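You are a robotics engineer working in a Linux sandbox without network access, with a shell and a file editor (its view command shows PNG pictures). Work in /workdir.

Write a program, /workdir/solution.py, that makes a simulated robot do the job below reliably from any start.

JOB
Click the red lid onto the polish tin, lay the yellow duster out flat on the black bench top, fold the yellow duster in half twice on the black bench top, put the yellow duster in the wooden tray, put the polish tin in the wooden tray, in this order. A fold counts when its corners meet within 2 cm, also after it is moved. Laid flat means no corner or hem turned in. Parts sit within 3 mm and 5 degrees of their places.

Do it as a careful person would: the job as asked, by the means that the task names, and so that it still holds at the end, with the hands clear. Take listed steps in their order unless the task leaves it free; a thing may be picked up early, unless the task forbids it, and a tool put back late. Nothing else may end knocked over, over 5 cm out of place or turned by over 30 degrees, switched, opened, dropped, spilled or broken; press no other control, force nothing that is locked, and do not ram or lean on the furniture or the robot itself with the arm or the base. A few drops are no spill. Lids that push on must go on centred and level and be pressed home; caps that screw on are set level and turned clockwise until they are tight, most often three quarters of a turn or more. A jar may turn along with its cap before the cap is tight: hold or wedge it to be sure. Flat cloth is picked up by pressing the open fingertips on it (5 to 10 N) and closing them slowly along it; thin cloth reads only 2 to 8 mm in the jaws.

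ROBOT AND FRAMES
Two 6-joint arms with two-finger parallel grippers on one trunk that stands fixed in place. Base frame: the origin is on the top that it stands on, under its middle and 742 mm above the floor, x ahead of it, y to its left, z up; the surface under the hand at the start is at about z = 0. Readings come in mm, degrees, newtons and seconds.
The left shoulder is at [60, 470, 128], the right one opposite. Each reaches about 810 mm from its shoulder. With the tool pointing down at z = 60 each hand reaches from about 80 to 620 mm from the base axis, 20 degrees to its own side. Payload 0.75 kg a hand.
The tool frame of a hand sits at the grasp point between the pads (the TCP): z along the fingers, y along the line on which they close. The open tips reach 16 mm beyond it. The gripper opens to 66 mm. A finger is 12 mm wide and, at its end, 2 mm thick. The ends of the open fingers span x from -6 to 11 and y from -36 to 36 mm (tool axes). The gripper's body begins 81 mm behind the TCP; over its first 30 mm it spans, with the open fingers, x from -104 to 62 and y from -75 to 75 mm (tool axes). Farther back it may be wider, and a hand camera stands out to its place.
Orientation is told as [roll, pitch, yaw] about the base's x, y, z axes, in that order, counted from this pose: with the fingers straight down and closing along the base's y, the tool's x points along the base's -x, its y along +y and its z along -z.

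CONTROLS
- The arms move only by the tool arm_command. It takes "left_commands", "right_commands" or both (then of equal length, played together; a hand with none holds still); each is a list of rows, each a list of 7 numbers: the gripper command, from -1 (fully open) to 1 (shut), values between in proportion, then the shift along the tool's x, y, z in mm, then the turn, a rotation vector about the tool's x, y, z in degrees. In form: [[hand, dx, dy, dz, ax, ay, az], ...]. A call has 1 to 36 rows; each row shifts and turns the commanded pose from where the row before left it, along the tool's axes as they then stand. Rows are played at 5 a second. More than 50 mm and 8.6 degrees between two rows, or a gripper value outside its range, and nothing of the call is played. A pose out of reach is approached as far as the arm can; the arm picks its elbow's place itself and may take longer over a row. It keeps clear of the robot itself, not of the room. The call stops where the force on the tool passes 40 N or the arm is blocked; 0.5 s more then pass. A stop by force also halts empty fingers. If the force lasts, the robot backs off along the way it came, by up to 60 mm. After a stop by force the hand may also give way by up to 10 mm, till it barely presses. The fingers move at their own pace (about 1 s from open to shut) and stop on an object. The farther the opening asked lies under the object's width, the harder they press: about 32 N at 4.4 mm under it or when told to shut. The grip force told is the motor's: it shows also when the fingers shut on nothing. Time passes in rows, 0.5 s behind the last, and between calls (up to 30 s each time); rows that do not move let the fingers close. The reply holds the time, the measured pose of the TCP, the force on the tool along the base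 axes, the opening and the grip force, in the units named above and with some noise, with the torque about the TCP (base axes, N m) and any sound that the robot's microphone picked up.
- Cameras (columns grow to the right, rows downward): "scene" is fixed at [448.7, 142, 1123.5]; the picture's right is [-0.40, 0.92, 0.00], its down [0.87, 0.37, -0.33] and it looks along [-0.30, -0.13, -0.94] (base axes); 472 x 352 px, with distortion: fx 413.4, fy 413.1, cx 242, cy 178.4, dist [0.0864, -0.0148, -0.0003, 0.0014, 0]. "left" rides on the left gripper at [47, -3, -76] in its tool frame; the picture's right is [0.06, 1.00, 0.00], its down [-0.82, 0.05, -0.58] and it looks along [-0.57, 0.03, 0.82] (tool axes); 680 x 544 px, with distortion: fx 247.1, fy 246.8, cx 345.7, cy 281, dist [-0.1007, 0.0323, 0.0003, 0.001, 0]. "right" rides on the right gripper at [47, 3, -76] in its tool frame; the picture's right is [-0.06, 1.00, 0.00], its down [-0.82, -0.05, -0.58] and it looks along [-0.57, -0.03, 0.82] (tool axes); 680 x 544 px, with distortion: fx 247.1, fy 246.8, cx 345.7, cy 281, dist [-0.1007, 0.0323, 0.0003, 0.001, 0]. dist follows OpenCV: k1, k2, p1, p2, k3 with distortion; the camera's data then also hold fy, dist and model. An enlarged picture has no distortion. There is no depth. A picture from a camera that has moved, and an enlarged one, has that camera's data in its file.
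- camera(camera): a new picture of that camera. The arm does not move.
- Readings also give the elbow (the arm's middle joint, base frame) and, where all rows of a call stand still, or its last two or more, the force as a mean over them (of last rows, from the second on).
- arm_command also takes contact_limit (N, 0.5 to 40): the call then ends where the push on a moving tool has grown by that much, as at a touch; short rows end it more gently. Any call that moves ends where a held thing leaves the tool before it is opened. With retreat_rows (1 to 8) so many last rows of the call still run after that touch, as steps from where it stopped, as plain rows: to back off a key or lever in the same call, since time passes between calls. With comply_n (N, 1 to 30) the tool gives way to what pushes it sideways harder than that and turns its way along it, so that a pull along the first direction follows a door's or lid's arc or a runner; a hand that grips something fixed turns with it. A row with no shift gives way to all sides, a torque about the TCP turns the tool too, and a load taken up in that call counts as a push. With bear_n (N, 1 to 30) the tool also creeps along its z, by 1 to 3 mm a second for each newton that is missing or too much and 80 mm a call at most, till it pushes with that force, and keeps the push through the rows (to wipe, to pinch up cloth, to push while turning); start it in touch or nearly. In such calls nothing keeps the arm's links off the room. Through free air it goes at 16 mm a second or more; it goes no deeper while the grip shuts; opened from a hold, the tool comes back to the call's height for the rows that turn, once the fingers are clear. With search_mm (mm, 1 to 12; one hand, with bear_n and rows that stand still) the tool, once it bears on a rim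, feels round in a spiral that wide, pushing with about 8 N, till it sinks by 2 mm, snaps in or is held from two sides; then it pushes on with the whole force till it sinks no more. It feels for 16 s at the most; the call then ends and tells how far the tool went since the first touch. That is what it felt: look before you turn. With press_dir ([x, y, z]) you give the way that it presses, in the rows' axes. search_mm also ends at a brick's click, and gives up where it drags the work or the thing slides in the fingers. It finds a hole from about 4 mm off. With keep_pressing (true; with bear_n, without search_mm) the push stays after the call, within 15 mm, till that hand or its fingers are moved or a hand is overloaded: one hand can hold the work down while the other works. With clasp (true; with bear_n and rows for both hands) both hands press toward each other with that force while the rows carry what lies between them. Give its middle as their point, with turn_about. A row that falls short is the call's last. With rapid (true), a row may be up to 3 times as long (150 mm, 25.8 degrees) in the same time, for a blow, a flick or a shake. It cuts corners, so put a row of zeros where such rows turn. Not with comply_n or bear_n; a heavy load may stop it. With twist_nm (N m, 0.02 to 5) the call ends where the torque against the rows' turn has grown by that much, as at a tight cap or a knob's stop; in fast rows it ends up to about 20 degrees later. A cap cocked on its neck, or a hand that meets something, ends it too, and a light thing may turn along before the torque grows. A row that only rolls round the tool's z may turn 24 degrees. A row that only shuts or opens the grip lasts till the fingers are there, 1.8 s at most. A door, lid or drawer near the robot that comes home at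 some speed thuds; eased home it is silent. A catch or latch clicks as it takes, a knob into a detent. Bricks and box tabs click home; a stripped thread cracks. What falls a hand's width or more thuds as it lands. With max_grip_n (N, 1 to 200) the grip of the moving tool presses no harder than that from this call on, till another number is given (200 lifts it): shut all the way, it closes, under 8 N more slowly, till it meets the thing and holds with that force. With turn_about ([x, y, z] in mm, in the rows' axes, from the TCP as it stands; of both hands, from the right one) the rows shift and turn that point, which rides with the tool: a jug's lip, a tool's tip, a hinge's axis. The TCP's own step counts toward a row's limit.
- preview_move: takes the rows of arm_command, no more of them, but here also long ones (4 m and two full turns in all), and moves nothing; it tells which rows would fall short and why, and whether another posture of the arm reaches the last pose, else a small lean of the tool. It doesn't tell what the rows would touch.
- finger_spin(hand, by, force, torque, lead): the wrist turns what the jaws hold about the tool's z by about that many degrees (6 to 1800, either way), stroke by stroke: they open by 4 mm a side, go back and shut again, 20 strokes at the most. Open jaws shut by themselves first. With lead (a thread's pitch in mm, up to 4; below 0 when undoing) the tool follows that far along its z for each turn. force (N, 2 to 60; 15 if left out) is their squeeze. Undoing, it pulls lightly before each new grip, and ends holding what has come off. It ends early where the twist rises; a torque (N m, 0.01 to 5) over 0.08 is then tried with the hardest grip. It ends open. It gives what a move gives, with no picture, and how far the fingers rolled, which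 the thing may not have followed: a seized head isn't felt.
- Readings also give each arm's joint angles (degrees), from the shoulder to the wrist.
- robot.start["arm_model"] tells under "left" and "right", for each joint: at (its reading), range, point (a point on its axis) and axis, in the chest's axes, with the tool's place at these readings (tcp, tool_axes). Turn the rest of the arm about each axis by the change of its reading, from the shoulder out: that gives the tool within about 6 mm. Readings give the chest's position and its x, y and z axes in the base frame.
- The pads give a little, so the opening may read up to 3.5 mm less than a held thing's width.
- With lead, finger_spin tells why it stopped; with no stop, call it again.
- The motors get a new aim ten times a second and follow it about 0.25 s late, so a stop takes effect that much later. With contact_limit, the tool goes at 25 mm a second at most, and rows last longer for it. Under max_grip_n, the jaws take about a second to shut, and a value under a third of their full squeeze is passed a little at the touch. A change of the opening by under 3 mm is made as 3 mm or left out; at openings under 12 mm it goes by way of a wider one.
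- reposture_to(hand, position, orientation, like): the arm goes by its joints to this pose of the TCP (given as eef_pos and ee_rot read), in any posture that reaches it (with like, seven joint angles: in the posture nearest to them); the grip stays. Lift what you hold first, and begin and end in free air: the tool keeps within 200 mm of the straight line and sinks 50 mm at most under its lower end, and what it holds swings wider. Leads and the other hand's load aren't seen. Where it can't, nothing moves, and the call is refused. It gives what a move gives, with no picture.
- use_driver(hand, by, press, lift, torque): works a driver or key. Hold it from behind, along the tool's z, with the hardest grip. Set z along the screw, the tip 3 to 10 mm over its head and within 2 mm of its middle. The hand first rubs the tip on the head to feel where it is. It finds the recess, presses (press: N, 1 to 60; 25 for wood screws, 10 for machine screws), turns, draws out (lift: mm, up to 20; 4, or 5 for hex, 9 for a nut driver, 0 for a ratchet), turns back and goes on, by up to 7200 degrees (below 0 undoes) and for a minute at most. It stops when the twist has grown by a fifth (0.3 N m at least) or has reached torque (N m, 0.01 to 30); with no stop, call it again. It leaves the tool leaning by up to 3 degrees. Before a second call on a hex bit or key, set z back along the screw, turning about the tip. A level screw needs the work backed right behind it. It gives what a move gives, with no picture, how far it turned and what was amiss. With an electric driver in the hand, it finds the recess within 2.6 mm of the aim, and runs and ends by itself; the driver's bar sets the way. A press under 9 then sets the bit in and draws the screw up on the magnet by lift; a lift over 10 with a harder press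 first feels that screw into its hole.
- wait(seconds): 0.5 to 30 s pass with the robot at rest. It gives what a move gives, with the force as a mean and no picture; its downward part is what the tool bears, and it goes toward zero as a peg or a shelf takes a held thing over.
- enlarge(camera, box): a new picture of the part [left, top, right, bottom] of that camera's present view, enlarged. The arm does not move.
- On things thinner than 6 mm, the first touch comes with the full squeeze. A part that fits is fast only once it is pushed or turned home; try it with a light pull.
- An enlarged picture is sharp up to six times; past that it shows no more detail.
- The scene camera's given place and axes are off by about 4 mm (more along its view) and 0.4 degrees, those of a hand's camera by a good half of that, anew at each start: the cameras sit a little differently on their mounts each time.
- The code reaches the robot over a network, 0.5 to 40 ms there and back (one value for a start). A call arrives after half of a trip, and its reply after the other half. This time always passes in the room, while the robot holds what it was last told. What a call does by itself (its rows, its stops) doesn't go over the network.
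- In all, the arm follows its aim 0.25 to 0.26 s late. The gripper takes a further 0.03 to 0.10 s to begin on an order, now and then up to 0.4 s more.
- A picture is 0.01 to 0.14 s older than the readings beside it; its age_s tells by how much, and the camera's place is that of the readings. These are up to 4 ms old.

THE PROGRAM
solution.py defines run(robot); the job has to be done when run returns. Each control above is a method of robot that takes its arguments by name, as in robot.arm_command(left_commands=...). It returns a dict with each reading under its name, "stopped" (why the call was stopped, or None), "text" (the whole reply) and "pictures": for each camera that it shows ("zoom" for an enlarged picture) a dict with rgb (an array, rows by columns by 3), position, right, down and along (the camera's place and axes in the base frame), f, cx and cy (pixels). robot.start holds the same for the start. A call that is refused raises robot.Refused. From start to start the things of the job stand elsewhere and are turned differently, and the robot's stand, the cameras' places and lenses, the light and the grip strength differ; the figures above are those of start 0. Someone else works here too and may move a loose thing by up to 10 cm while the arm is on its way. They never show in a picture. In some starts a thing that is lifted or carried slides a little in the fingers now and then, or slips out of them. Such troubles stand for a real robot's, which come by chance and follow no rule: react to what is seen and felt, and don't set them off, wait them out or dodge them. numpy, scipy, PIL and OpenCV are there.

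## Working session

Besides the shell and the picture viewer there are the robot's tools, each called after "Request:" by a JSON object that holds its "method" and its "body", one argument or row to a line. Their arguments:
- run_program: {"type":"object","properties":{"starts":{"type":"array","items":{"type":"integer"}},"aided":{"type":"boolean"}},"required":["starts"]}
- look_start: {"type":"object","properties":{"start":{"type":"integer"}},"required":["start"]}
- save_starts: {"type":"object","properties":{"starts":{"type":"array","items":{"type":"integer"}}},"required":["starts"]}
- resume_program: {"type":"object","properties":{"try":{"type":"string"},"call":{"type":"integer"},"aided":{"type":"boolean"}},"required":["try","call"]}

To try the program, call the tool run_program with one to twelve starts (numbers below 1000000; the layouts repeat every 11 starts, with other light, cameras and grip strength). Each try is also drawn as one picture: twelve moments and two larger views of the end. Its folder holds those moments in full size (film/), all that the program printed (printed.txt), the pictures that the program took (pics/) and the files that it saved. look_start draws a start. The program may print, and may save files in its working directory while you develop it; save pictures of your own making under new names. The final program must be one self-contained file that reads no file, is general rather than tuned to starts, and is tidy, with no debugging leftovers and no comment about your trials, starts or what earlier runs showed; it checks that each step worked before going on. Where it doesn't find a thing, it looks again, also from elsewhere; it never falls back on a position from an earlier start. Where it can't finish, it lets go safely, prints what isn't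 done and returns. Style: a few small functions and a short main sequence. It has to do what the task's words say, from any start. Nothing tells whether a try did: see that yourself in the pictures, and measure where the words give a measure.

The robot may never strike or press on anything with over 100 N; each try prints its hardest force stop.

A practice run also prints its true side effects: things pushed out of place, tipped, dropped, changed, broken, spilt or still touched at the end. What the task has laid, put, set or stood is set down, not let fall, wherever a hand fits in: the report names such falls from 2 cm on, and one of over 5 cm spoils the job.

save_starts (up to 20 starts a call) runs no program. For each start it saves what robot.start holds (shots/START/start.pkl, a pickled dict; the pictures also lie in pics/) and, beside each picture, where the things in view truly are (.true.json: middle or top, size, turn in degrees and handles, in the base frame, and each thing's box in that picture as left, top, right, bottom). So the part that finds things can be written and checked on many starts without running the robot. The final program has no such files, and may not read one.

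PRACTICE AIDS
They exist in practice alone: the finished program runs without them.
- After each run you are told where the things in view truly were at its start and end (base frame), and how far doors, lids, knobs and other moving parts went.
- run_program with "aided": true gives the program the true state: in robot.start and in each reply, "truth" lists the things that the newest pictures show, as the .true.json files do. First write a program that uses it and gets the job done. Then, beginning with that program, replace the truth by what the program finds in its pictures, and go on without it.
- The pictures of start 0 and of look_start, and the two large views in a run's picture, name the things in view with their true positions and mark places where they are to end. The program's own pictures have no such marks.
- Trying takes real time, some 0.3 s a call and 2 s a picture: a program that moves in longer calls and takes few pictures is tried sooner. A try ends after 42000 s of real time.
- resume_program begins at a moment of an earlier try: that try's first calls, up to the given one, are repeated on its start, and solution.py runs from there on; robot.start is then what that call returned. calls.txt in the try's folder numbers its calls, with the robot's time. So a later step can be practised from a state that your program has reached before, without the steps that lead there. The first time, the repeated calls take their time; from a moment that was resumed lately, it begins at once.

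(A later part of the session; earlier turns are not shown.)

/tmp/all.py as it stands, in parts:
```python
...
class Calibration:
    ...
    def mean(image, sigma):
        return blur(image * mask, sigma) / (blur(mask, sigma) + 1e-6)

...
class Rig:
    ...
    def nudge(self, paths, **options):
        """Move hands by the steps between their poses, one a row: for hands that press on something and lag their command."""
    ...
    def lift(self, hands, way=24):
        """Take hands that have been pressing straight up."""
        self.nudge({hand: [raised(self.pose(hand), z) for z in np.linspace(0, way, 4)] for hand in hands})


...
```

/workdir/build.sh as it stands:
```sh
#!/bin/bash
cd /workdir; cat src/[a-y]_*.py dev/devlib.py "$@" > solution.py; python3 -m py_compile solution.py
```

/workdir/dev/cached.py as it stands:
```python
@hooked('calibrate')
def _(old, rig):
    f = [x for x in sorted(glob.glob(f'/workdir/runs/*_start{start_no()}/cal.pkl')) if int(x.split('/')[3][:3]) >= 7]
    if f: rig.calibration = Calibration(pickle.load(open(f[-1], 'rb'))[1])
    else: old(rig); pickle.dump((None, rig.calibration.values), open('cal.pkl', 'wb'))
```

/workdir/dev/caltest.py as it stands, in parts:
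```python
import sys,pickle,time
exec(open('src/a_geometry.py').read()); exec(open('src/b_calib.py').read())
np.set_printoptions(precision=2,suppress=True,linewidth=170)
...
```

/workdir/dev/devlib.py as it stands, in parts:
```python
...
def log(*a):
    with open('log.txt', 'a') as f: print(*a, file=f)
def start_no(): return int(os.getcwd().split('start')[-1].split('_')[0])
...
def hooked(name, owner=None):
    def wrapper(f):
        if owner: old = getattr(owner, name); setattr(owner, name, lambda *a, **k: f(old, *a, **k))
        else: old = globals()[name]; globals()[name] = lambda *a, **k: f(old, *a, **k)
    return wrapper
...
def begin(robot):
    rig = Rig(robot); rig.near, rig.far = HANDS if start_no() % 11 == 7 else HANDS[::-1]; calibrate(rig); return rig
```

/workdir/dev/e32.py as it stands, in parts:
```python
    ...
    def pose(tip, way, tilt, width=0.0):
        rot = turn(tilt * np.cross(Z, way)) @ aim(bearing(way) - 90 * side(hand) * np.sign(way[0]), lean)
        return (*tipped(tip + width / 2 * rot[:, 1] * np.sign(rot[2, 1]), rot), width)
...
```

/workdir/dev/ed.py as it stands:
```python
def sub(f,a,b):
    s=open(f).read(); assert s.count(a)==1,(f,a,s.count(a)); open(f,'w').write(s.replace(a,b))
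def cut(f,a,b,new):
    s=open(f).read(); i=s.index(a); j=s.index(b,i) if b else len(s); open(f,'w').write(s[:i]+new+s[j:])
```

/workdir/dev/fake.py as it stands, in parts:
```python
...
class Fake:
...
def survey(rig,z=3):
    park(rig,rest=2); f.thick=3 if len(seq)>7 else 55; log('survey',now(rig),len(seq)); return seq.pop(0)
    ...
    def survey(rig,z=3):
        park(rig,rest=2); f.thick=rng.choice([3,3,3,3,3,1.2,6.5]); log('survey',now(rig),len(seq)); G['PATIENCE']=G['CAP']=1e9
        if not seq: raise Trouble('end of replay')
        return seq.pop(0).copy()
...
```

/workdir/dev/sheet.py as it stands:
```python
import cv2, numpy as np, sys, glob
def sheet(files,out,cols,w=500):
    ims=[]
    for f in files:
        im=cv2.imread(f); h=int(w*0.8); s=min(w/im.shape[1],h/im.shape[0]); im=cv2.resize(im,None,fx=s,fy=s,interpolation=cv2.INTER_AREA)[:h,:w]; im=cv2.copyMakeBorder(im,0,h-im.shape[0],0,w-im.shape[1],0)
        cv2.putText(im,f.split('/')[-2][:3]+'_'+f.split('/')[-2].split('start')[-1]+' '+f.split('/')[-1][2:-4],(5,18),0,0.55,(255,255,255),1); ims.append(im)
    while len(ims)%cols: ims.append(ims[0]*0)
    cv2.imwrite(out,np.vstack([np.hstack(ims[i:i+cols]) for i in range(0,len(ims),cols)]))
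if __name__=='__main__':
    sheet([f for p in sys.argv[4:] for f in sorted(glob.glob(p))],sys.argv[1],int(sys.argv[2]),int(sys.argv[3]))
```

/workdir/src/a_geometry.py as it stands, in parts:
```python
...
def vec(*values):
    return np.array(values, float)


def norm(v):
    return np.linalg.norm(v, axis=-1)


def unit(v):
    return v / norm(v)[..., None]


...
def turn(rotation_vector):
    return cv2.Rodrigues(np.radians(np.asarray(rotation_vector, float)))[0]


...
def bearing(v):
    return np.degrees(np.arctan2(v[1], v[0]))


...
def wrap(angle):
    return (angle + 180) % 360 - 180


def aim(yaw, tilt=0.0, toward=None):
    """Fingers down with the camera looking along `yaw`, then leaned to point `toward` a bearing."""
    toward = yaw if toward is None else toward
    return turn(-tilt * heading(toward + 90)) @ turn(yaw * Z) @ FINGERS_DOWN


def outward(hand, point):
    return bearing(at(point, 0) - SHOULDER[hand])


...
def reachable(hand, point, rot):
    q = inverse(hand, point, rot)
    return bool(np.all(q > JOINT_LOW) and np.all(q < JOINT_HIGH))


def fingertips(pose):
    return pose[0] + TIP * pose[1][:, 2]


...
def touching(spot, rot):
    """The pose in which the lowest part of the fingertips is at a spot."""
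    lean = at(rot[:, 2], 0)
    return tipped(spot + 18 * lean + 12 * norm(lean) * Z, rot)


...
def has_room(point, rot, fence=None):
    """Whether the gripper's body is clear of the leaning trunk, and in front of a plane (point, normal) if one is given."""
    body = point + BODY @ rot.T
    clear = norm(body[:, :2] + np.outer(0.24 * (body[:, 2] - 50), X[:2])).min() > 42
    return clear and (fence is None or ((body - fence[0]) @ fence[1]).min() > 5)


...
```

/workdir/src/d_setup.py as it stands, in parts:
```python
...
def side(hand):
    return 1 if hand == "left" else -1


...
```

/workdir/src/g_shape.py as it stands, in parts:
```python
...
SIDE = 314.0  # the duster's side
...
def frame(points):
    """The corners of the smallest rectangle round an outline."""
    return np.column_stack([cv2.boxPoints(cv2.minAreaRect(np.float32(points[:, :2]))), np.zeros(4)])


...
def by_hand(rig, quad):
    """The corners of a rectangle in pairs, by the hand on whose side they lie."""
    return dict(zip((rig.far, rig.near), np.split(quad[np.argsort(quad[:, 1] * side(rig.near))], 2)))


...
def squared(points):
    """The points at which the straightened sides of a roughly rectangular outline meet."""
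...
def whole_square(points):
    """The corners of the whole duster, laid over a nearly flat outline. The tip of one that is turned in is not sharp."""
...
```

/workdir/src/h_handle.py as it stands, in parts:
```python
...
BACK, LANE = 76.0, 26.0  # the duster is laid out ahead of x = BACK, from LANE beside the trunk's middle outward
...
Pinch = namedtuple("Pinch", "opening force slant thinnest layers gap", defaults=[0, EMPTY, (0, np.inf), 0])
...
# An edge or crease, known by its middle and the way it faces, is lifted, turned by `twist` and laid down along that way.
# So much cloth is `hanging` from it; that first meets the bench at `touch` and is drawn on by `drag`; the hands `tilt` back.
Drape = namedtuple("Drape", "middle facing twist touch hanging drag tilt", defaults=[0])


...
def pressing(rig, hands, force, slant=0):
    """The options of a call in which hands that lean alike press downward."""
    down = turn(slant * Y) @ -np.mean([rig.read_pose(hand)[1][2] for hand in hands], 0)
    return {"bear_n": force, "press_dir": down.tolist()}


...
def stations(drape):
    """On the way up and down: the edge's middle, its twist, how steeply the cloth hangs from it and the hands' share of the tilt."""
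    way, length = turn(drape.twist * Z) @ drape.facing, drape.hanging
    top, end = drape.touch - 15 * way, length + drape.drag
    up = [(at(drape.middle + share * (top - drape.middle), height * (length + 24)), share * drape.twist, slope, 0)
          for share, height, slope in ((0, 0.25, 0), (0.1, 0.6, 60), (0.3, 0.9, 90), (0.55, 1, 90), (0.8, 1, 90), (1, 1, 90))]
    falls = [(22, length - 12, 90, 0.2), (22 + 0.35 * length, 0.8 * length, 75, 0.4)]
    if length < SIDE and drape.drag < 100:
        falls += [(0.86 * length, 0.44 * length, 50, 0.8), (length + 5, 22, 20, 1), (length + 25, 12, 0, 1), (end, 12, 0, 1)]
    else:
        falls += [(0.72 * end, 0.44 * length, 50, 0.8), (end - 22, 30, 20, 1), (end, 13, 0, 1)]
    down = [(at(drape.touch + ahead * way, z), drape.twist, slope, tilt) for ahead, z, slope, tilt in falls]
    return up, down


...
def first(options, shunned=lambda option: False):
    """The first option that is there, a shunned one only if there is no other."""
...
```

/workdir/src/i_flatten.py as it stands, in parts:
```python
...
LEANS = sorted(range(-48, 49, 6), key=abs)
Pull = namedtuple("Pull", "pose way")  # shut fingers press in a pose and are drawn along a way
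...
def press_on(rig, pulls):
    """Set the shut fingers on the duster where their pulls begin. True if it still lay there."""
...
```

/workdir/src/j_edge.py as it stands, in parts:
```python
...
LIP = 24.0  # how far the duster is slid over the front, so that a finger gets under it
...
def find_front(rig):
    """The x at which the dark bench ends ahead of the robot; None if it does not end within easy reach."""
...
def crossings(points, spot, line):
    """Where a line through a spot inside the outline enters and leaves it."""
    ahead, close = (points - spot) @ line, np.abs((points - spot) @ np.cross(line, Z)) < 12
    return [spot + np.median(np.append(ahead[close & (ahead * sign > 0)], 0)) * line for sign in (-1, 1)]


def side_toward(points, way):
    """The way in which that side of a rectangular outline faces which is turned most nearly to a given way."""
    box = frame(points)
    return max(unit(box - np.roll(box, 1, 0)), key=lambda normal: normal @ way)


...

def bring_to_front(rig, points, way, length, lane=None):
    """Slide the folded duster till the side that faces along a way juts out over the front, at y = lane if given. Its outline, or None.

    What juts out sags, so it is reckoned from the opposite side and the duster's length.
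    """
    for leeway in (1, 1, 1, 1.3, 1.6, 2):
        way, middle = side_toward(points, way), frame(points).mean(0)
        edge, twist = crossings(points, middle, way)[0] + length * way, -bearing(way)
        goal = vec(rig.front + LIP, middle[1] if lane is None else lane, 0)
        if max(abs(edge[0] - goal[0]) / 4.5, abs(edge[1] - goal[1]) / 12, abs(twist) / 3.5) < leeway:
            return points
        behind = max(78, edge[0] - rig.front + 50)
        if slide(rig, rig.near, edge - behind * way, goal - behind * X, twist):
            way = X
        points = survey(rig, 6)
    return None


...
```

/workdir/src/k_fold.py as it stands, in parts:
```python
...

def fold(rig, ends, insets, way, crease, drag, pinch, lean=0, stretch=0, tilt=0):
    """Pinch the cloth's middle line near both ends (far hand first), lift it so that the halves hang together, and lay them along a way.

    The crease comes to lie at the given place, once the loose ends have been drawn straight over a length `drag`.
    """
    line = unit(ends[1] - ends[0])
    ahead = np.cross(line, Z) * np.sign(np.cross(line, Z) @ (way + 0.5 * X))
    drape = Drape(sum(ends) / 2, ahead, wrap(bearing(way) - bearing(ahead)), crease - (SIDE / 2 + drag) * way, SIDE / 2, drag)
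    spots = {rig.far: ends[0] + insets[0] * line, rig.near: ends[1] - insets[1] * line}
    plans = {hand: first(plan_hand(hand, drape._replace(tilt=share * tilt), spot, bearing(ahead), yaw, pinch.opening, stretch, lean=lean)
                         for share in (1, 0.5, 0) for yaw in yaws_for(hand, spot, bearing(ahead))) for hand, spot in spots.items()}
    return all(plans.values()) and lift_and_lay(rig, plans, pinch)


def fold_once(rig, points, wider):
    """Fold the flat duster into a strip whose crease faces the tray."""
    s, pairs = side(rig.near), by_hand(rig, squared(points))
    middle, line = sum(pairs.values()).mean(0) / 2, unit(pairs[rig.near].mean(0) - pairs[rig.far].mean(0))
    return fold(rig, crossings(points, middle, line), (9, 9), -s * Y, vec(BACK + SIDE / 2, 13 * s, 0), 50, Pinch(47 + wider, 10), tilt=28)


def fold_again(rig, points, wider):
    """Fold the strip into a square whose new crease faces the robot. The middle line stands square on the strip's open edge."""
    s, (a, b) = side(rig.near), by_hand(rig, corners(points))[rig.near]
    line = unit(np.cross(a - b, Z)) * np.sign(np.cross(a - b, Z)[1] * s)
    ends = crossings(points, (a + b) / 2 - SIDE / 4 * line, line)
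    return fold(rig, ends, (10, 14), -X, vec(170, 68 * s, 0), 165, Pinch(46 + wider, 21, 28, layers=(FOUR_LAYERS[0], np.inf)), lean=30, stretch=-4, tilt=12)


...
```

```bash
cd /workdir; cat > /tmp/ed2.py <<'EOF'
import sys; sys.path.insert(0,'dev')
from ed import *
f='src/h_handle.py'
sub(f,'''the hands `tilt` back.
Drape = namedtuple("Drape", "middle facing twist touch hanging drag tilt", defaults=[0])''','''the hands `tilt` back.
# Beyond the bench's front it can `dip` below the top, so that its hems are combed straight as they are drawn up over it.
Drape = namedtuple("Drape", "middle facing twist touch hanging drag tilt dip", defaults=[0, 0])''')
sub(f,'''    falls = [(22, length - 12, 90, 0.2), (22 + 0.35 * length, 0.8 * length, 75, 0.4)]
''','''    if drape.dip:
        falls = [(-15, length - drape.dip, 90, 0), (95, length - drape.dip, 60, 0.4)]
    else:
        falls = [(22, length - 12, 90, 0.2), (22 + 0.35 * length, 0.8 * length, 75, 0.4)]
''')
f='src/k_fold.py'
sub(f,'pinch, lean=0, stretch=0, tilt=0):','pinch, lean=0, stretch=0, tilt=0, dip=0):')
sub(f,'SIDE / 2, drag)\n','SIDE / 2, drag, dip=dip)\n')
cut(f,'def fold_once','def fold_again','''def fold_once(rig, points, wider):
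    """Fold the flat duster into a strip. Where the bench's front is in reach, its hems are drawn up over that."""
    s, pairs = side(rig.near), by_hand(rig, squared(points))
    middle, line = sum(pairs.values()).mean(0) / 2, unit(pairs[rig.near].mean(0) - pairs[rig.far].mean(0))
    way, crease, drag, dip = (-X, vec(rig.front - 240, 175 * s, 0), 100, 30) if rig.front else (-s * Y, vec(BACK + SIDE / 2, 13 * s, 0), 50, 0)
    return fold(rig, crossings(points, middle, line), (9, 9), way, crease, drag, Pinch(47 + wider, 10), tilt=28, dip=dip)


''')
f='src/j_edge.py'
sub(f,'def bring_to_front(','''def swivel(rig, spots, middle, goal, twist):
    """Press the shut fingers of both hands on their spots, and turn the duster by an angle while its middle goes to a goal. True if that could be done."""
    shares, paths = np.r_[0, 0, 0, np.linspace(0, 1, 5 + int(abs(twist) * norm(spots[rig.near] - middle) / 700)), 1], {}
    for hand, spot in spots.items():
        fences = [(middle + share * (goal - middle), (1 + 0.015 * share) * turn(share * twist * Z) @ (spot - middle)) for share in shares]
        options = ([touching(centre + arm, aim(outward(hand, centre + arm) + slack, lean)) for centre, arm in fences] for lean in LEANS for slack in (0, 35, -35))
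        paths[hand] = first(path for path in options if all(has_room(*pose, (centre, unit(arm))) and reachable(hand, *pose) for pose, (centre, arm) in zip(path, fences)))
    done = all(paths.values()) and press_on(rig, {hand: Pull(path[0], None) for hand, path in paths.items()})
    if done:
        rig.nudge(paths, **pressing(rig, paths, 4))
        rig.lift(paths, 60)
    return done


def bring_to_front(''')
EOF
python3 /tmp/ed2.py
cat > dev/e37.py <<'EOF'
def turn_strip(rig, points):
    s, middle, along = side(rig.near), frame(points).mean(0), side_toward(points, side(rig.near) * Y)
    ahead = side_toward(points, X); arm = 100 * along + 25 * ahead
    return swivel(rig, {rig.near: middle + arm, rig.far: middle - arm}, middle, vec(rig.front + LIP - SIDE / 2 - 25, 100 * s, 0), -bearing(along))
def run(robot):
    rig = begin(robot); log('T', time.time()); rig.front = find_front(rig)
    points = survey(rig)
    fold_once(rig, points, 0); points = survey(rig, 6)
    log('swivel', turn_strip(rig, points)); points = survey(rig, 6)
    log('T', time.time())
EOF
sed -n 1,60p dev/fake.py
```

```text
"""dry run: an ideal arm without physics, to catch coding errors and poses out of reach"""
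import pickle, sys, os, runpy, numpy as np, json, glob
os.makedirs('/tmp/dry_start%s'%sys.argv[1],exist_ok=True); os.chdir('/tmp/dry_start%s'%sys.argv[1]); open('log.txt','w')
S=runpy.run_path('/workdir/solution.py'); G=S['run'].__globals__; globals().update({k:v for k,v in G.items() if not k.startswith('__')})
class Fake:
    class Refused(Exception): pass
    def __init__(s,n):
        s.start=pickle.load(open(f'/workdir/shots/{n}/start.pkl','rb')); s.T=json.load(open(f'/workdir/shots/{n}/pics/000_scene.true.json'))['things']
        s.r=dict(s.start); s.r.update(text='heard: snap',stopped=None); s.P={h:(vec(*s.r[h+'_eef_pos']),Rotation.from_euler('xyz',s.r[h+'_ee_rot'],degrees=True).as_matrix()@FINGERS_DOWN) for h in HANDS}; s.q={h:inverse(h,*s.P[h]) for h in HANDS}; s.n=0; s.thick=55
    def arm_command(s,rapid=False,**k):
        s.n+=1; json.dumps(k)
        for h in HANDS:
            rows=k.get(h+'_commands')
            if not rows: continue
            assert len(rows)<=36; p,R=s.P[h]; assert not (rapid and 'bear_n' in k)
            for r in rows:
                assert norm(vec(*r[1:4]))<=(150 if rapid else 50) and norm(vec(*r[4:]))<=(25.8 if rapid else 8.6),r
                p=p+R@r[1:4]; R=R@turn(r[4:]); q=inverse(h,p,R,s.q[h][3])
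                if np.any(q<vec(-174,-104,16,-174,-104,-174)) or np.any(q>vec(172,70,170,172,125,172)) or np.abs(q-s.q[h]).max()>35: print('call',s.n,'t',round(s.r['time_s'],1),h,'LIMIT',p,q,s.q[h])
                if not has_room(p,R): print('t',round(s.r['time_s'],1),h,'TRUNK',p,round(min(norm(b[:2]+0.24*(b[2]-50)*X[:2]) for b in p+BODY@R.T)))
                s.q[h]=q
            s.P[h]=p,R; n=len(rows); m=-1 if h=='left' else 1
            s.r.update({h+'_eef_pos':p.tolist(),h+'_ee_rot':Rotation.from_matrix(R@FINGERS_DOWN).as_euler('xyz',degrees=True).tolist(),h+'_joint angles':[m*q[0],q[1],0,q[2],m*q[3],q[4],m*q[5]],h+'_gripper_width':max(s.thick,33*(1-rows[-1][0]))})
        s.r['time_s']+=n*0.2+0.5; return dict(s.r)
    def camera(s,camera): return dict(s.r)
    def wait(s,seconds): s.r['time_s']+=seconds; return dict(s.r)
    def enlarge(s,camera,box): return {'pictures':{'zoom':s.start['pictures'][camera]}}
f=Fake(int(sys.argv[1])); where={t['name']:vec(*t.get('centre',t.get('top',[0,0,0]))) for t in f.T}; s=1 if int(sys.argv[1])%11==7 else -1
G['calibrate']=lambda rig:None; Rig.PLAY=np.zeros(6)
G['undisturbed']=lambda *a:True
G['find_front']=lambda rig:None if s>0 else 407.
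G['find_round']=lambda pic,thing,*a,**k:(at(where.get('polish tin lid' if thing.name=='red lid' else 'polish tin',vec(300,300*s,0)),thing.top),thing.radius)
G['lid_in_hand']=lambda rig,hand,pic,held:held
old_down=G['set_down']
def set_down(rig,hand,spot,h): old_down(rig,hand,spot,h); where['polish tin']=spot
G['set_down']=set_down
old_pack=G['pack_tin']
def rect(c,w,h,a=0):
    Q=[c+turn(a*Z)@vec(i*w/2,j*h/2,0) for i,j in((1,1),(-1,1),(-1,-1),(1,-1))]
    return evened(np.concatenate([np.linspace(Q[k-1],Q[k],120,endpoint=False) for k in range(4)]))
heap=rect(at(where['yellow duster'],0),110,200); tray=G['locate_tray'](type('R',(Rig,),{'near':'left' if s>0 else 'right'})(Fake(int(sys.argv[1]))))
seq=[heap,heap,rect(vec(240,170*s,0),90,280,10),rect(vec(240,170*s,0),230,290,20),rect(vec(235,170*s,0),310,310,3),rect(vec(233,92*s,0),312,155,2),rect(vec(252,70*s,0),157,157,-2)]
if s<0: seq=seq[:-1]+[rect(vec(274,92*s,0),312,155,0),rect(vec(196,92*s,0),157,157,-2),rect(vec(352,G['lane_beside'](type('R',(),{'front':407.,'far':'left'}),tray),0),157,157,0)]
seq+=[rect(tray.middle+35*tray.length,157,157,bearing(tray.length))]+[rect(tray.middle+78*tray.length-37*tray.across,150,150,bearing(tray.length))]*7
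if os.environ.get('SEQ'): seq=eval(os.environ['SEQ'])+[seq[-1]]*9; f.thick=3
def survey(rig,z=3):
    park(rig,rest=2); f.thick=3 if len(seq)>7 else 55; log('survey',now(rig),len(seq)); return seq.pop(0)
G['survey']=survey
if len(sys.argv)>2:
    rng=np.random.default_rng(1)
    seq=[pickle.load(open(x,'rb'))[0] for d in sys.argv[2:] for x in sorted(glob.glob('/workdir/runs/'+d+'/t_*lie.pkl'))]
    def survey(rig,z=3):
        park(rig,rest=2); f.thick=rng.choice([3,3,3,3,3,1.2,6.5]); log('survey',now(rig),len(seq)); G['PATIENCE']=G['CAP']=1e9
        if not seq: raise Trouble('end of replay')
        return seq.pop(0).copy()
    G['survey']=survey
G['run'](f); print('time',round(f.r['time_s']),'calls',f.n,'left',len(seq))
```

```bash
cd /workdir; ./build.sh dev/full.py dev/cached.py dev/e37.py; cat >> dev/fake.py <<'EOF'
EOF
SEQ="[rect(vec(225,-155,0),316,316,3),rect(vec(247,-175,0),158,316,1),rect(vec(250,-100,0),316,158,1)]" python3 dev/fake.py 8; cat /tmp/dry_start8/log.txt | cut -c1-220
```

```text
time 44 calls 21 left 9
   tray [130. 218.   0.] 6 None
T 1798843568.5849051
survey t=2 12
> fold_once t=2 . 0
   pinch t=14 (47, 10, 0, 0.7, (0, inf), 0) True left at [217.2  -6.2] closing 3 lean 0 w=3 right at [ 232.8 -303.8] closing -177 lean 0 w=3
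   duster hang w=[3, 3]
< fold_once True
survey t=27 11
swivel True
survey t=44 10
T 1798843568.7906654
```

Request:
{"method": "resume_program", "body": {
  "try": "063_start261",
  "call": 301,
  "aided": true
}}

```text
start 261: the program ran to its end; ended at 460 s after 41 calls; force stops 0; side effects: none; picture: runs/064_start261/film.png
truly, at the start (base frame, mm): polish tin middle [337.0, -382.0, 18.0], turned -163.0 degrees; polish tin lid middle [313.0, -189.0, 7.0], turned -130.0 degrees; yellow duster middle [-141.0, -80.0, 25.0], its own corners [[-93.0, -109.0, 1.0], [-103.0, 23.0, 2.0], [-108.0, -115.0, 35.0], [-178.0, -186.0, 1.0]], 20% lying open; black bench top top [90.0, 0.0, 0.0], turned 90.0 degrees; wooden tray top [132.0, 213.0, 6.0], turned 95.0 degrees; wooden tray middle [132.0, 213.0, 14.0], turned 95.0 degrees
truly, at the end (base frame, mm): polish tin middle [281.0, -540.0, 18.0], turned 180.0 degrees; polish tin lid middle [281.0, -540.0, 33.0], turned -170.0 degrees; yellow duster middle [255.0, -102.0, 3.0], its own corners [[418.0, -59.0, 1.0], [421.0, -60.0, -2.0], [113.0, -16.0, 1.0], [117.0, -20.0, 3.0]], 47% lying open; black bench top top [90.0, 0.0, 0.0], turned 90.0 degrees; wooden tray top [132.0, 213.0, 6.0], turned 95.0 degrees; wooden tray middle [132.0, 213.0, 14.0], turned 95.0 degrees
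```

Request:
{"method": "resume_program", "body": {
  "try": "063_start256",
  "call": 298,
  "aided": true
}}

```text
start 256: the program ran to its end; ended at 421 s after 41 calls; force stops 0; side effects: none; picture: runs/065_start256/film.png
truly, at the start (base frame, mm): polish tin middle [287.0, -219.0, 18.0], turned -111.0 degrees; polish tin lid middle [325.0, -465.0, 7.0], turned -121.0 degrees; yellow duster middle [-170.0, -111.0, 25.0], its own corners [[-115.0, -114.0, 1.0], [-190.0, -9.0, 2.0], [-115.0, -146.0, 24.0], [-171.0, -222.0, 1.0]], 18% lying open; black bench top top [90.0, -100.0, 0.0], turned 90.0 degrees; wooden tray top [78.0, 219.0, 6.0], turned 95.0 degrees
truly, at the end (base frame, mm): polish tin middle [278.0, -533.0, 18.0], turned -159.0 degrees; polish tin lid middle [278.0, -533.0, 33.0], turned -124.0 degrees; yellow duster middle [252.0, -97.0, 3.0], its own corners [[422.0, -56.0, 1.0], [126.0, -27.0, 6.0], [116.0, -9.0, 5.0], [413.0, -53.0, 3.0]], 47% lying open; black bench top top [90.0, -100.0, 0.0], turned 90.0 degrees; wooden tray top [78.0, 219.0, 6.0], turned 95.0 degrees; wooden tray middle [78.0, 219.0, 14.0], turned 95.0 degrees
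```

```bash
cd /workdir; for r in 064_start261 065_start256; do cut -c1-260 runs/$r/log.txt; done; python3 dev/sheet.py v/a.png 4 470 'runs/064_start261/k_*.png' 'runs/065_start256/k_*.png'
```

```text
T 1798844298.252164
   front 409.75
   duster LIE 1 t=406 cover=1.006 sides=[311.6 305.6 303.2 311. ] frame=[317.7 317.8] [[378, -310, 1], [70, -304, 2], [75, 10, 10], [388, -2, 1]] open 1.0 top 10.0 pairs 313 all 441 xy 441
   flaws [(384, 1, 6, True), (70, 8, 0, True), (63, -305, 5, True), (377, -312, 7, True)]
> fold_once t=406 . 0
   pinch t=427 (47, 10, 0, 0.7, (0, inf), 0) True left at [226.3  -2.6] closing -1 lean 0 w=2.2 right at [ 221.2 -301. ] closing 179 lean 0 w=2.2
   duster hang w=[2.2, 2.2] [[448, -328, 24], [446, -328, 21], [441, -20, 32], [465, -27, 44]] open 0.11 top 185.0 pairs 28 all 308 xy 308
< fold_once True
   duster LIE 2 t=442 cover=0.502 sides=[153.4 314.  151.1 313.5] frame=[158.6 318.7] [[337, -330, 3], [339, -331, 1], [339, -14, 1], [335, -20, 3]] open 0.49 top 9.0 pairs 7 all 317 xy 317
swivel True
   duster LIE 3 t=460 cover=0.452 sides=[155.5 261.6 149.  304.2] frame=[165.5 307.9] [[418, -59, 1], [421, -60, -2], [113, -16, 1], [117, -20, 3]] open 0.47 top 22.0 pairs 6 all 311 xy 311
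T 1798844435.2875962
T 1798845161.8730967
   front 408.25
   duster LIE 1 t=368 cover=1.006 sides=[297.3 313.1 311.4 299.8] frame=[317.9 317.9] [[62, -318, 1], [79, -18, 1], [377, -5, 1], [377, -308, 1]] open 1.0 top 9.0 pairs 303 all 444 xy 444
   flaws [(379, -317, 7, True), (374, -3, 6, True), (60, -7, 11, False), (65, -321, 0, True)]
> fold_once t=368 . 0
   pinch t=388 (47, 10, 0, 0.7, (0, inf), 0) True left at [218.5 -13.1] closing 1 lean 0 w=2.7 right at [ 221.4 -311.7] closing -179 lean 0 w=2.4
   duster hang w=[2.4, 2.4] [[439, -328, 20], [457, -32, 45], [449, -17, 30], [440, -316, 26]] open 0.11 top 183.0 pairs 23 all 311 xy 311
< fold_once True
   duster LIE 2 t=402 cover=0.505 sides=[155.1 314.6 152.4 307. ] frame=[159.  319.4] [[339, -327, 1], [319, -25, 6], [335, -12, 6], [341, -316, 2]] open 0.5 top 12.0 pairs 21 all 315 xy 315
swivel True
   duster LIE 3 t=421 cover=0.455 sides=[151.7 273.6 151.3 303.9] frame=[164.9 311.5] [[422, -56, 1], [126, -27, 6], [116, -9, 5], [413, -53, 3]] open 0.47 top 30.0 pairs 21 all 310 xy 310
T 1798845305.8918529
```

View /workdir/v/a.png

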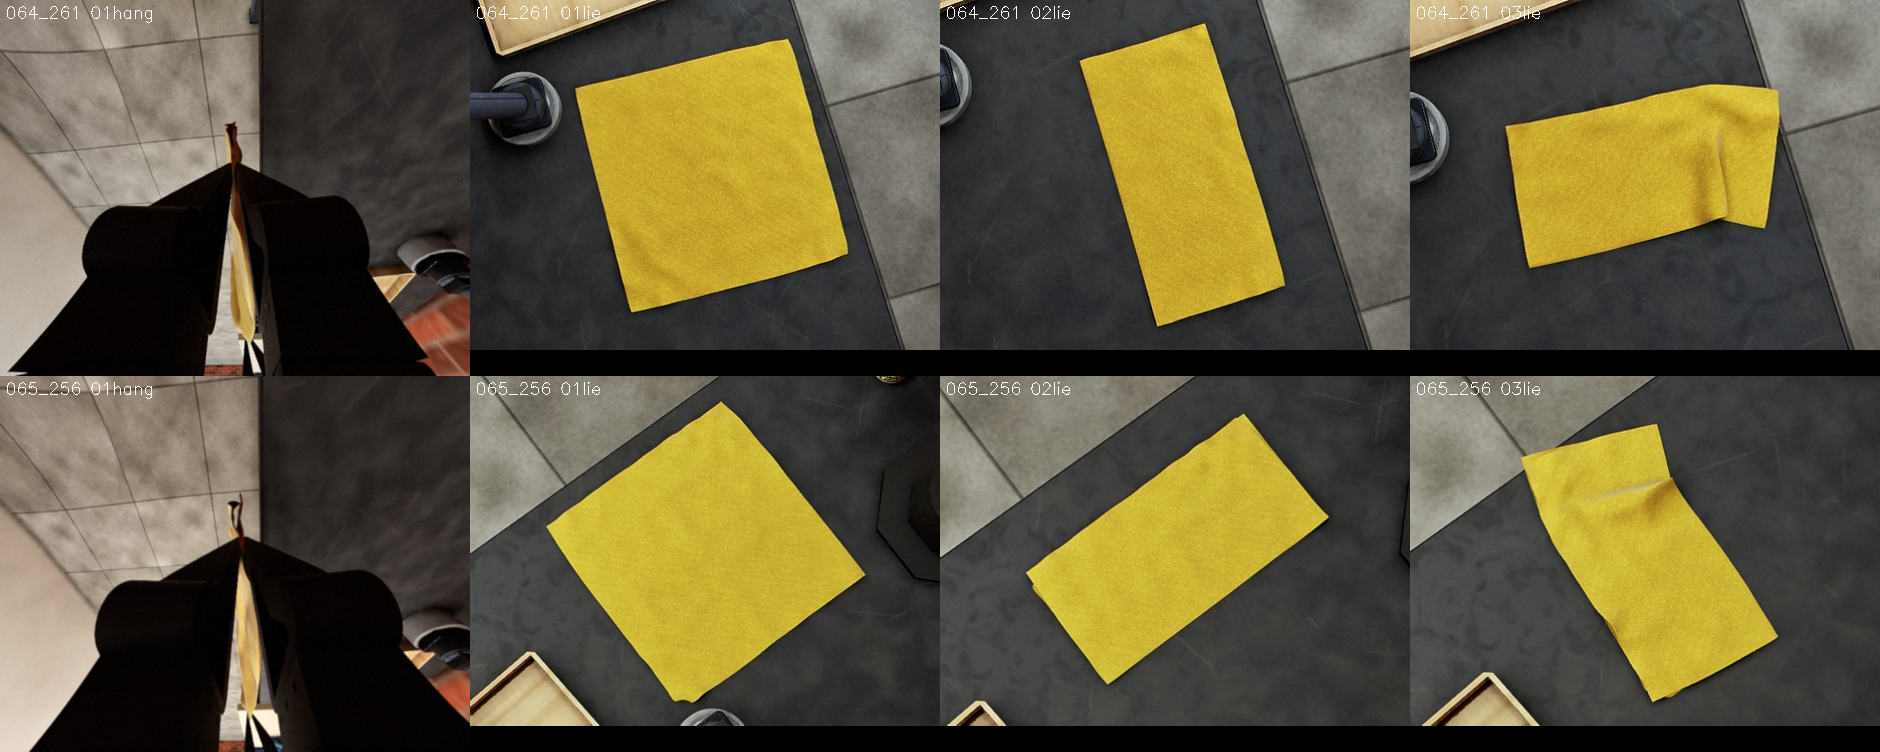

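```bash
cd /workdir; grep -n "^def aim" -A8 src/a_geometry.py; grep -n "JOINT_LOW" src/a_geometry.py | head -2; cat > /tmp/ed3.py <<'EOF'
import sys; sys.path.insert(0,'dev')
from ed import *
f='src/j_edge.py'
cut(f,'def swivel(','def bring_to_front(','''def swivel(rig, spots, middle, goal, twist):
    """Press the shut fingers of both hands on their spots, and turn the duster by an angle while its middle goes to a goal. True if that could be done."""
    shares, paths = np.r_[0, 0, 0, np.linspace(0, 1, 5 + int(abs(twist) * norm(spots[rig.near] - middle) / 700)), 1], {}
    for hand, spot in spots.items():
        fences = [(middle + share * (goal - middle), (1 + 0.015 * share) * turn(share * twist * Z) @ (spot - middle)) for share in shares]
        options = ([touching(sum(fence), aim(yaw + (share - 0.5) * twist, lean, outward(hand, sum(fence)))) for share, fence in zip(shares, fences)]
                   for lean in LEANS for yaw in outward(hand, spot) + vec(0, 45, -45))
        paths[hand] = first(path for path in options if all(has_room(*pose, fence) and reachable(hand, *pose) for pose, fence in zip(path, fences)))
    done = all(paths.values()) and press_on(rig, {hand: Pull(path[0], None) for hand, path in paths.items()})
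    if done:
        rig.nudge(paths, bear_n=4)
        rig.lift(paths, 60)
    return done


''')
sub('src/a_geometry.py','((body - fence[0]) @ fence[1]).min() > 5','((body - fence[0]) @ unit(fence[1])).min() > 5')
EOF
python3 /tmp/ed3.py
cat > dev/e37.py <<'EOF'
@hooked('nudge', Rig)
def _(old, rig, paths, **k):
    old(rig, paths, **k)
    if k == {'bear_n': 4}: log('   swivelled', *[(h, 'lean', round(np.degrees(np.arccos(-p[-1][1][2, 2]))), fingertips(p[0]), fingertips(p[-1]), 'off', rig.pose(h)[0] - p[-1][0]) for h, p in paths.items()])
def turn_strip(rig, points):
    s, middle, along = side(rig.near), frame(points).mean(0), side_toward(points, side(rig.near) * Y)
    ahead = side_toward(points, X); arm = 100 * along + 25 * ahead
    return swivel(rig, {rig.near: middle + arm, rig.far: middle - arm}, middle, vec(rig.front + LIP - SIDE / 2 - 25, 100 * s, 0), -bearing(along))
def turn_sheet(rig, points, twist, r=175):
    sq = whole_square(points); middle = np.mean([c.place for c in sq], 0); s = side(rig.near)
    out = max((c.out for c in sq), key=lambda o: o @ (turn(-twist / 2 * Z) @ (s * Y)))
    return swivel(rig, {rig.near: middle + r * out, rig.far: middle - r * out}, middle, vec(BACK + SIDE / 2, (LANE + SIDE / 2) * s, 0), twist - wrap(4 * (bearing(out) - 45)) / 4)
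def run(robot):
    rig = begin(robot); log('T', time.time()); rig.front = find_front(rig)
    points = survey(rig)
    if start_no() == 256:
        log('sheet', turn_sheet(rig, points, -90)); points = survey(rig)
        return
    fold_once(rig, points, 0); points = survey(rig, 6)
    log('swivel', turn_strip(rig, points)); points = survey(rig, 6)
    log('T', time.time())
EOF
./build.sh dev/full.py dev/cached.py dev/e37.py
SEQ="[rect(vec(225,-155,0),316,316,3),rect(vec(247,-175,0),158,316,1),rect(vec(250,-100,0),316,158,1)]" python3 dev/fake.py 8; cat /tmp/dry_start8/log.txt | cut -c1-320
sed -i 's/start_no() == 256/start_no() in (256, 3)/' dev/e37.py; ./build.sh dev/full.py dev/cached.py dev/e37.py;  SEQ="[rect(vec(220,-162,0),316,316,1),rect(vec(247,-175,0),316,316,1)]" python3 dev/fake.py 3; cat /tmp/dry_start3/log.txt | cut -c1-320
```

```text
71:def aim(yaw, tilt=0.0, toward=None):
72-    """Fingers down with the camera looking along `yaw`, then leaned to point `toward` a bearing."""
73-    toward = yaw if toward is None else toward
74-    return turn(-tilt * heading(toward + 90)) @ turn(yaw * Z) @ FINGERS_DOWN
75-
76-
77-def outward(hand, point):
78-    return bearing(at(point, 0) - SHOULDER[hand])
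79-
18:JOINT_LOW, JOINT_HIGH = (-165, -95, 36, -165, -95, -160), (165, 66, 168, 165, 118, 160)
112:    return bool(np.all(q > JOINT_LOW) and np.all(q < JOINT_HIGH))
time 44 calls 21 left 9
   tray [130. 218.   0.] 6 None
T 1798845876.5087924
survey t=2 12
> fold_once t=2 . 0
   pinch t=14 (47, 10, 0, 0.7, (0, inf), 0) True left at [217.2  -6.2] closing 3 lean 0 w=3 right at [ 232.8 -303.8] closing -177 lean 0 w=3
   duster hang w=[3, 3]
< fold_once True
survey t=27 11
   swivelled ('right', 'lean', 0, array([ 273.7, -274.5,    0. ]), array([350.5, -74.6,   0. ]), 'off', array([0., 0., 2.])) ('left', 'lean', 6, array([220.8, -77.3,   1.3]), array([ 147.8, -127.2,    1.3]), 'off', array([-0.,  0.,  2.]))
swivel True
survey t=44 10
T 1798845876.6705284
time 2 calls 1 left 9
   tray [ 74. 214.   0.] 4 None
T 1798845877.8219876
survey t=2 11
sheet False
survey t=2 10
```

```bash
cd /workdir; ls; wc -l src/*.py; ls dev; cat build.sh
```

```text
__pycache__
build.sh
dev
old
pics
runs
shots
solution.py
src
start0
v
  241 src/a_geometry.py
  124 src/b_calib.py
  141 src/c_rig.py
   64 src/d_setup.py
  103 src/e_find.py
  157 src/f_tin.py
  135 src/g_shape.py
  195 src/h_handle.py
  247 src/i_flatten.py
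  155 src/j_edge.py
   95 src/k_fold.py
  131 src/l_tray.py
   40 src/m_main.py
 1828 total
ba.py
brief.sh
cached.py
caltest.py
camerr.py
devlib.py
devlib_cached.py
dry33.sh
e18.py
e19.py
e20.py
e21.py
e22.py
e23.py
e24.py
e25.py
e26.py
e27.py
e28.py
e29.py
e30.py
e31.py
e32.py
e33.py
e34.py
e35.py
e36.py
e37.py
ed.py
fake.py
fake2.py
fake3.py
fake4.py
fit.py
fr.py
full.py
lib0.py
mont.py
o1.py
o10.py
o11.py
o12.py
o13.py
o14.py
o15.py
o16.py
o17.py
o18.py
o19.py
o2.py
o20.py
o21.py
o22.py
o23.py
o24.py
o25.py
o26.py
o27.py
o28.py
o29.py
o3.py
o30.py
o31.py
o32.py
o33.py
o34.py
o35.py
o36.py
o37.py
o38.py
o39.py
o4.py
o40.py
o41.py
o42.py
o43.py
o44.py
o45.py
o46.py
o47.py
o48.py
o5.py
o6.py
o7.py
o8.py
o9.py
packets.py
seq.py
sheet.py
t1.py
tiles.py
#!/bin/bash
cd /workdir; cat src/[a-y]_*.py dev/devlib.py "$@" > solution.py; python3 -m py_compile solution.py
```

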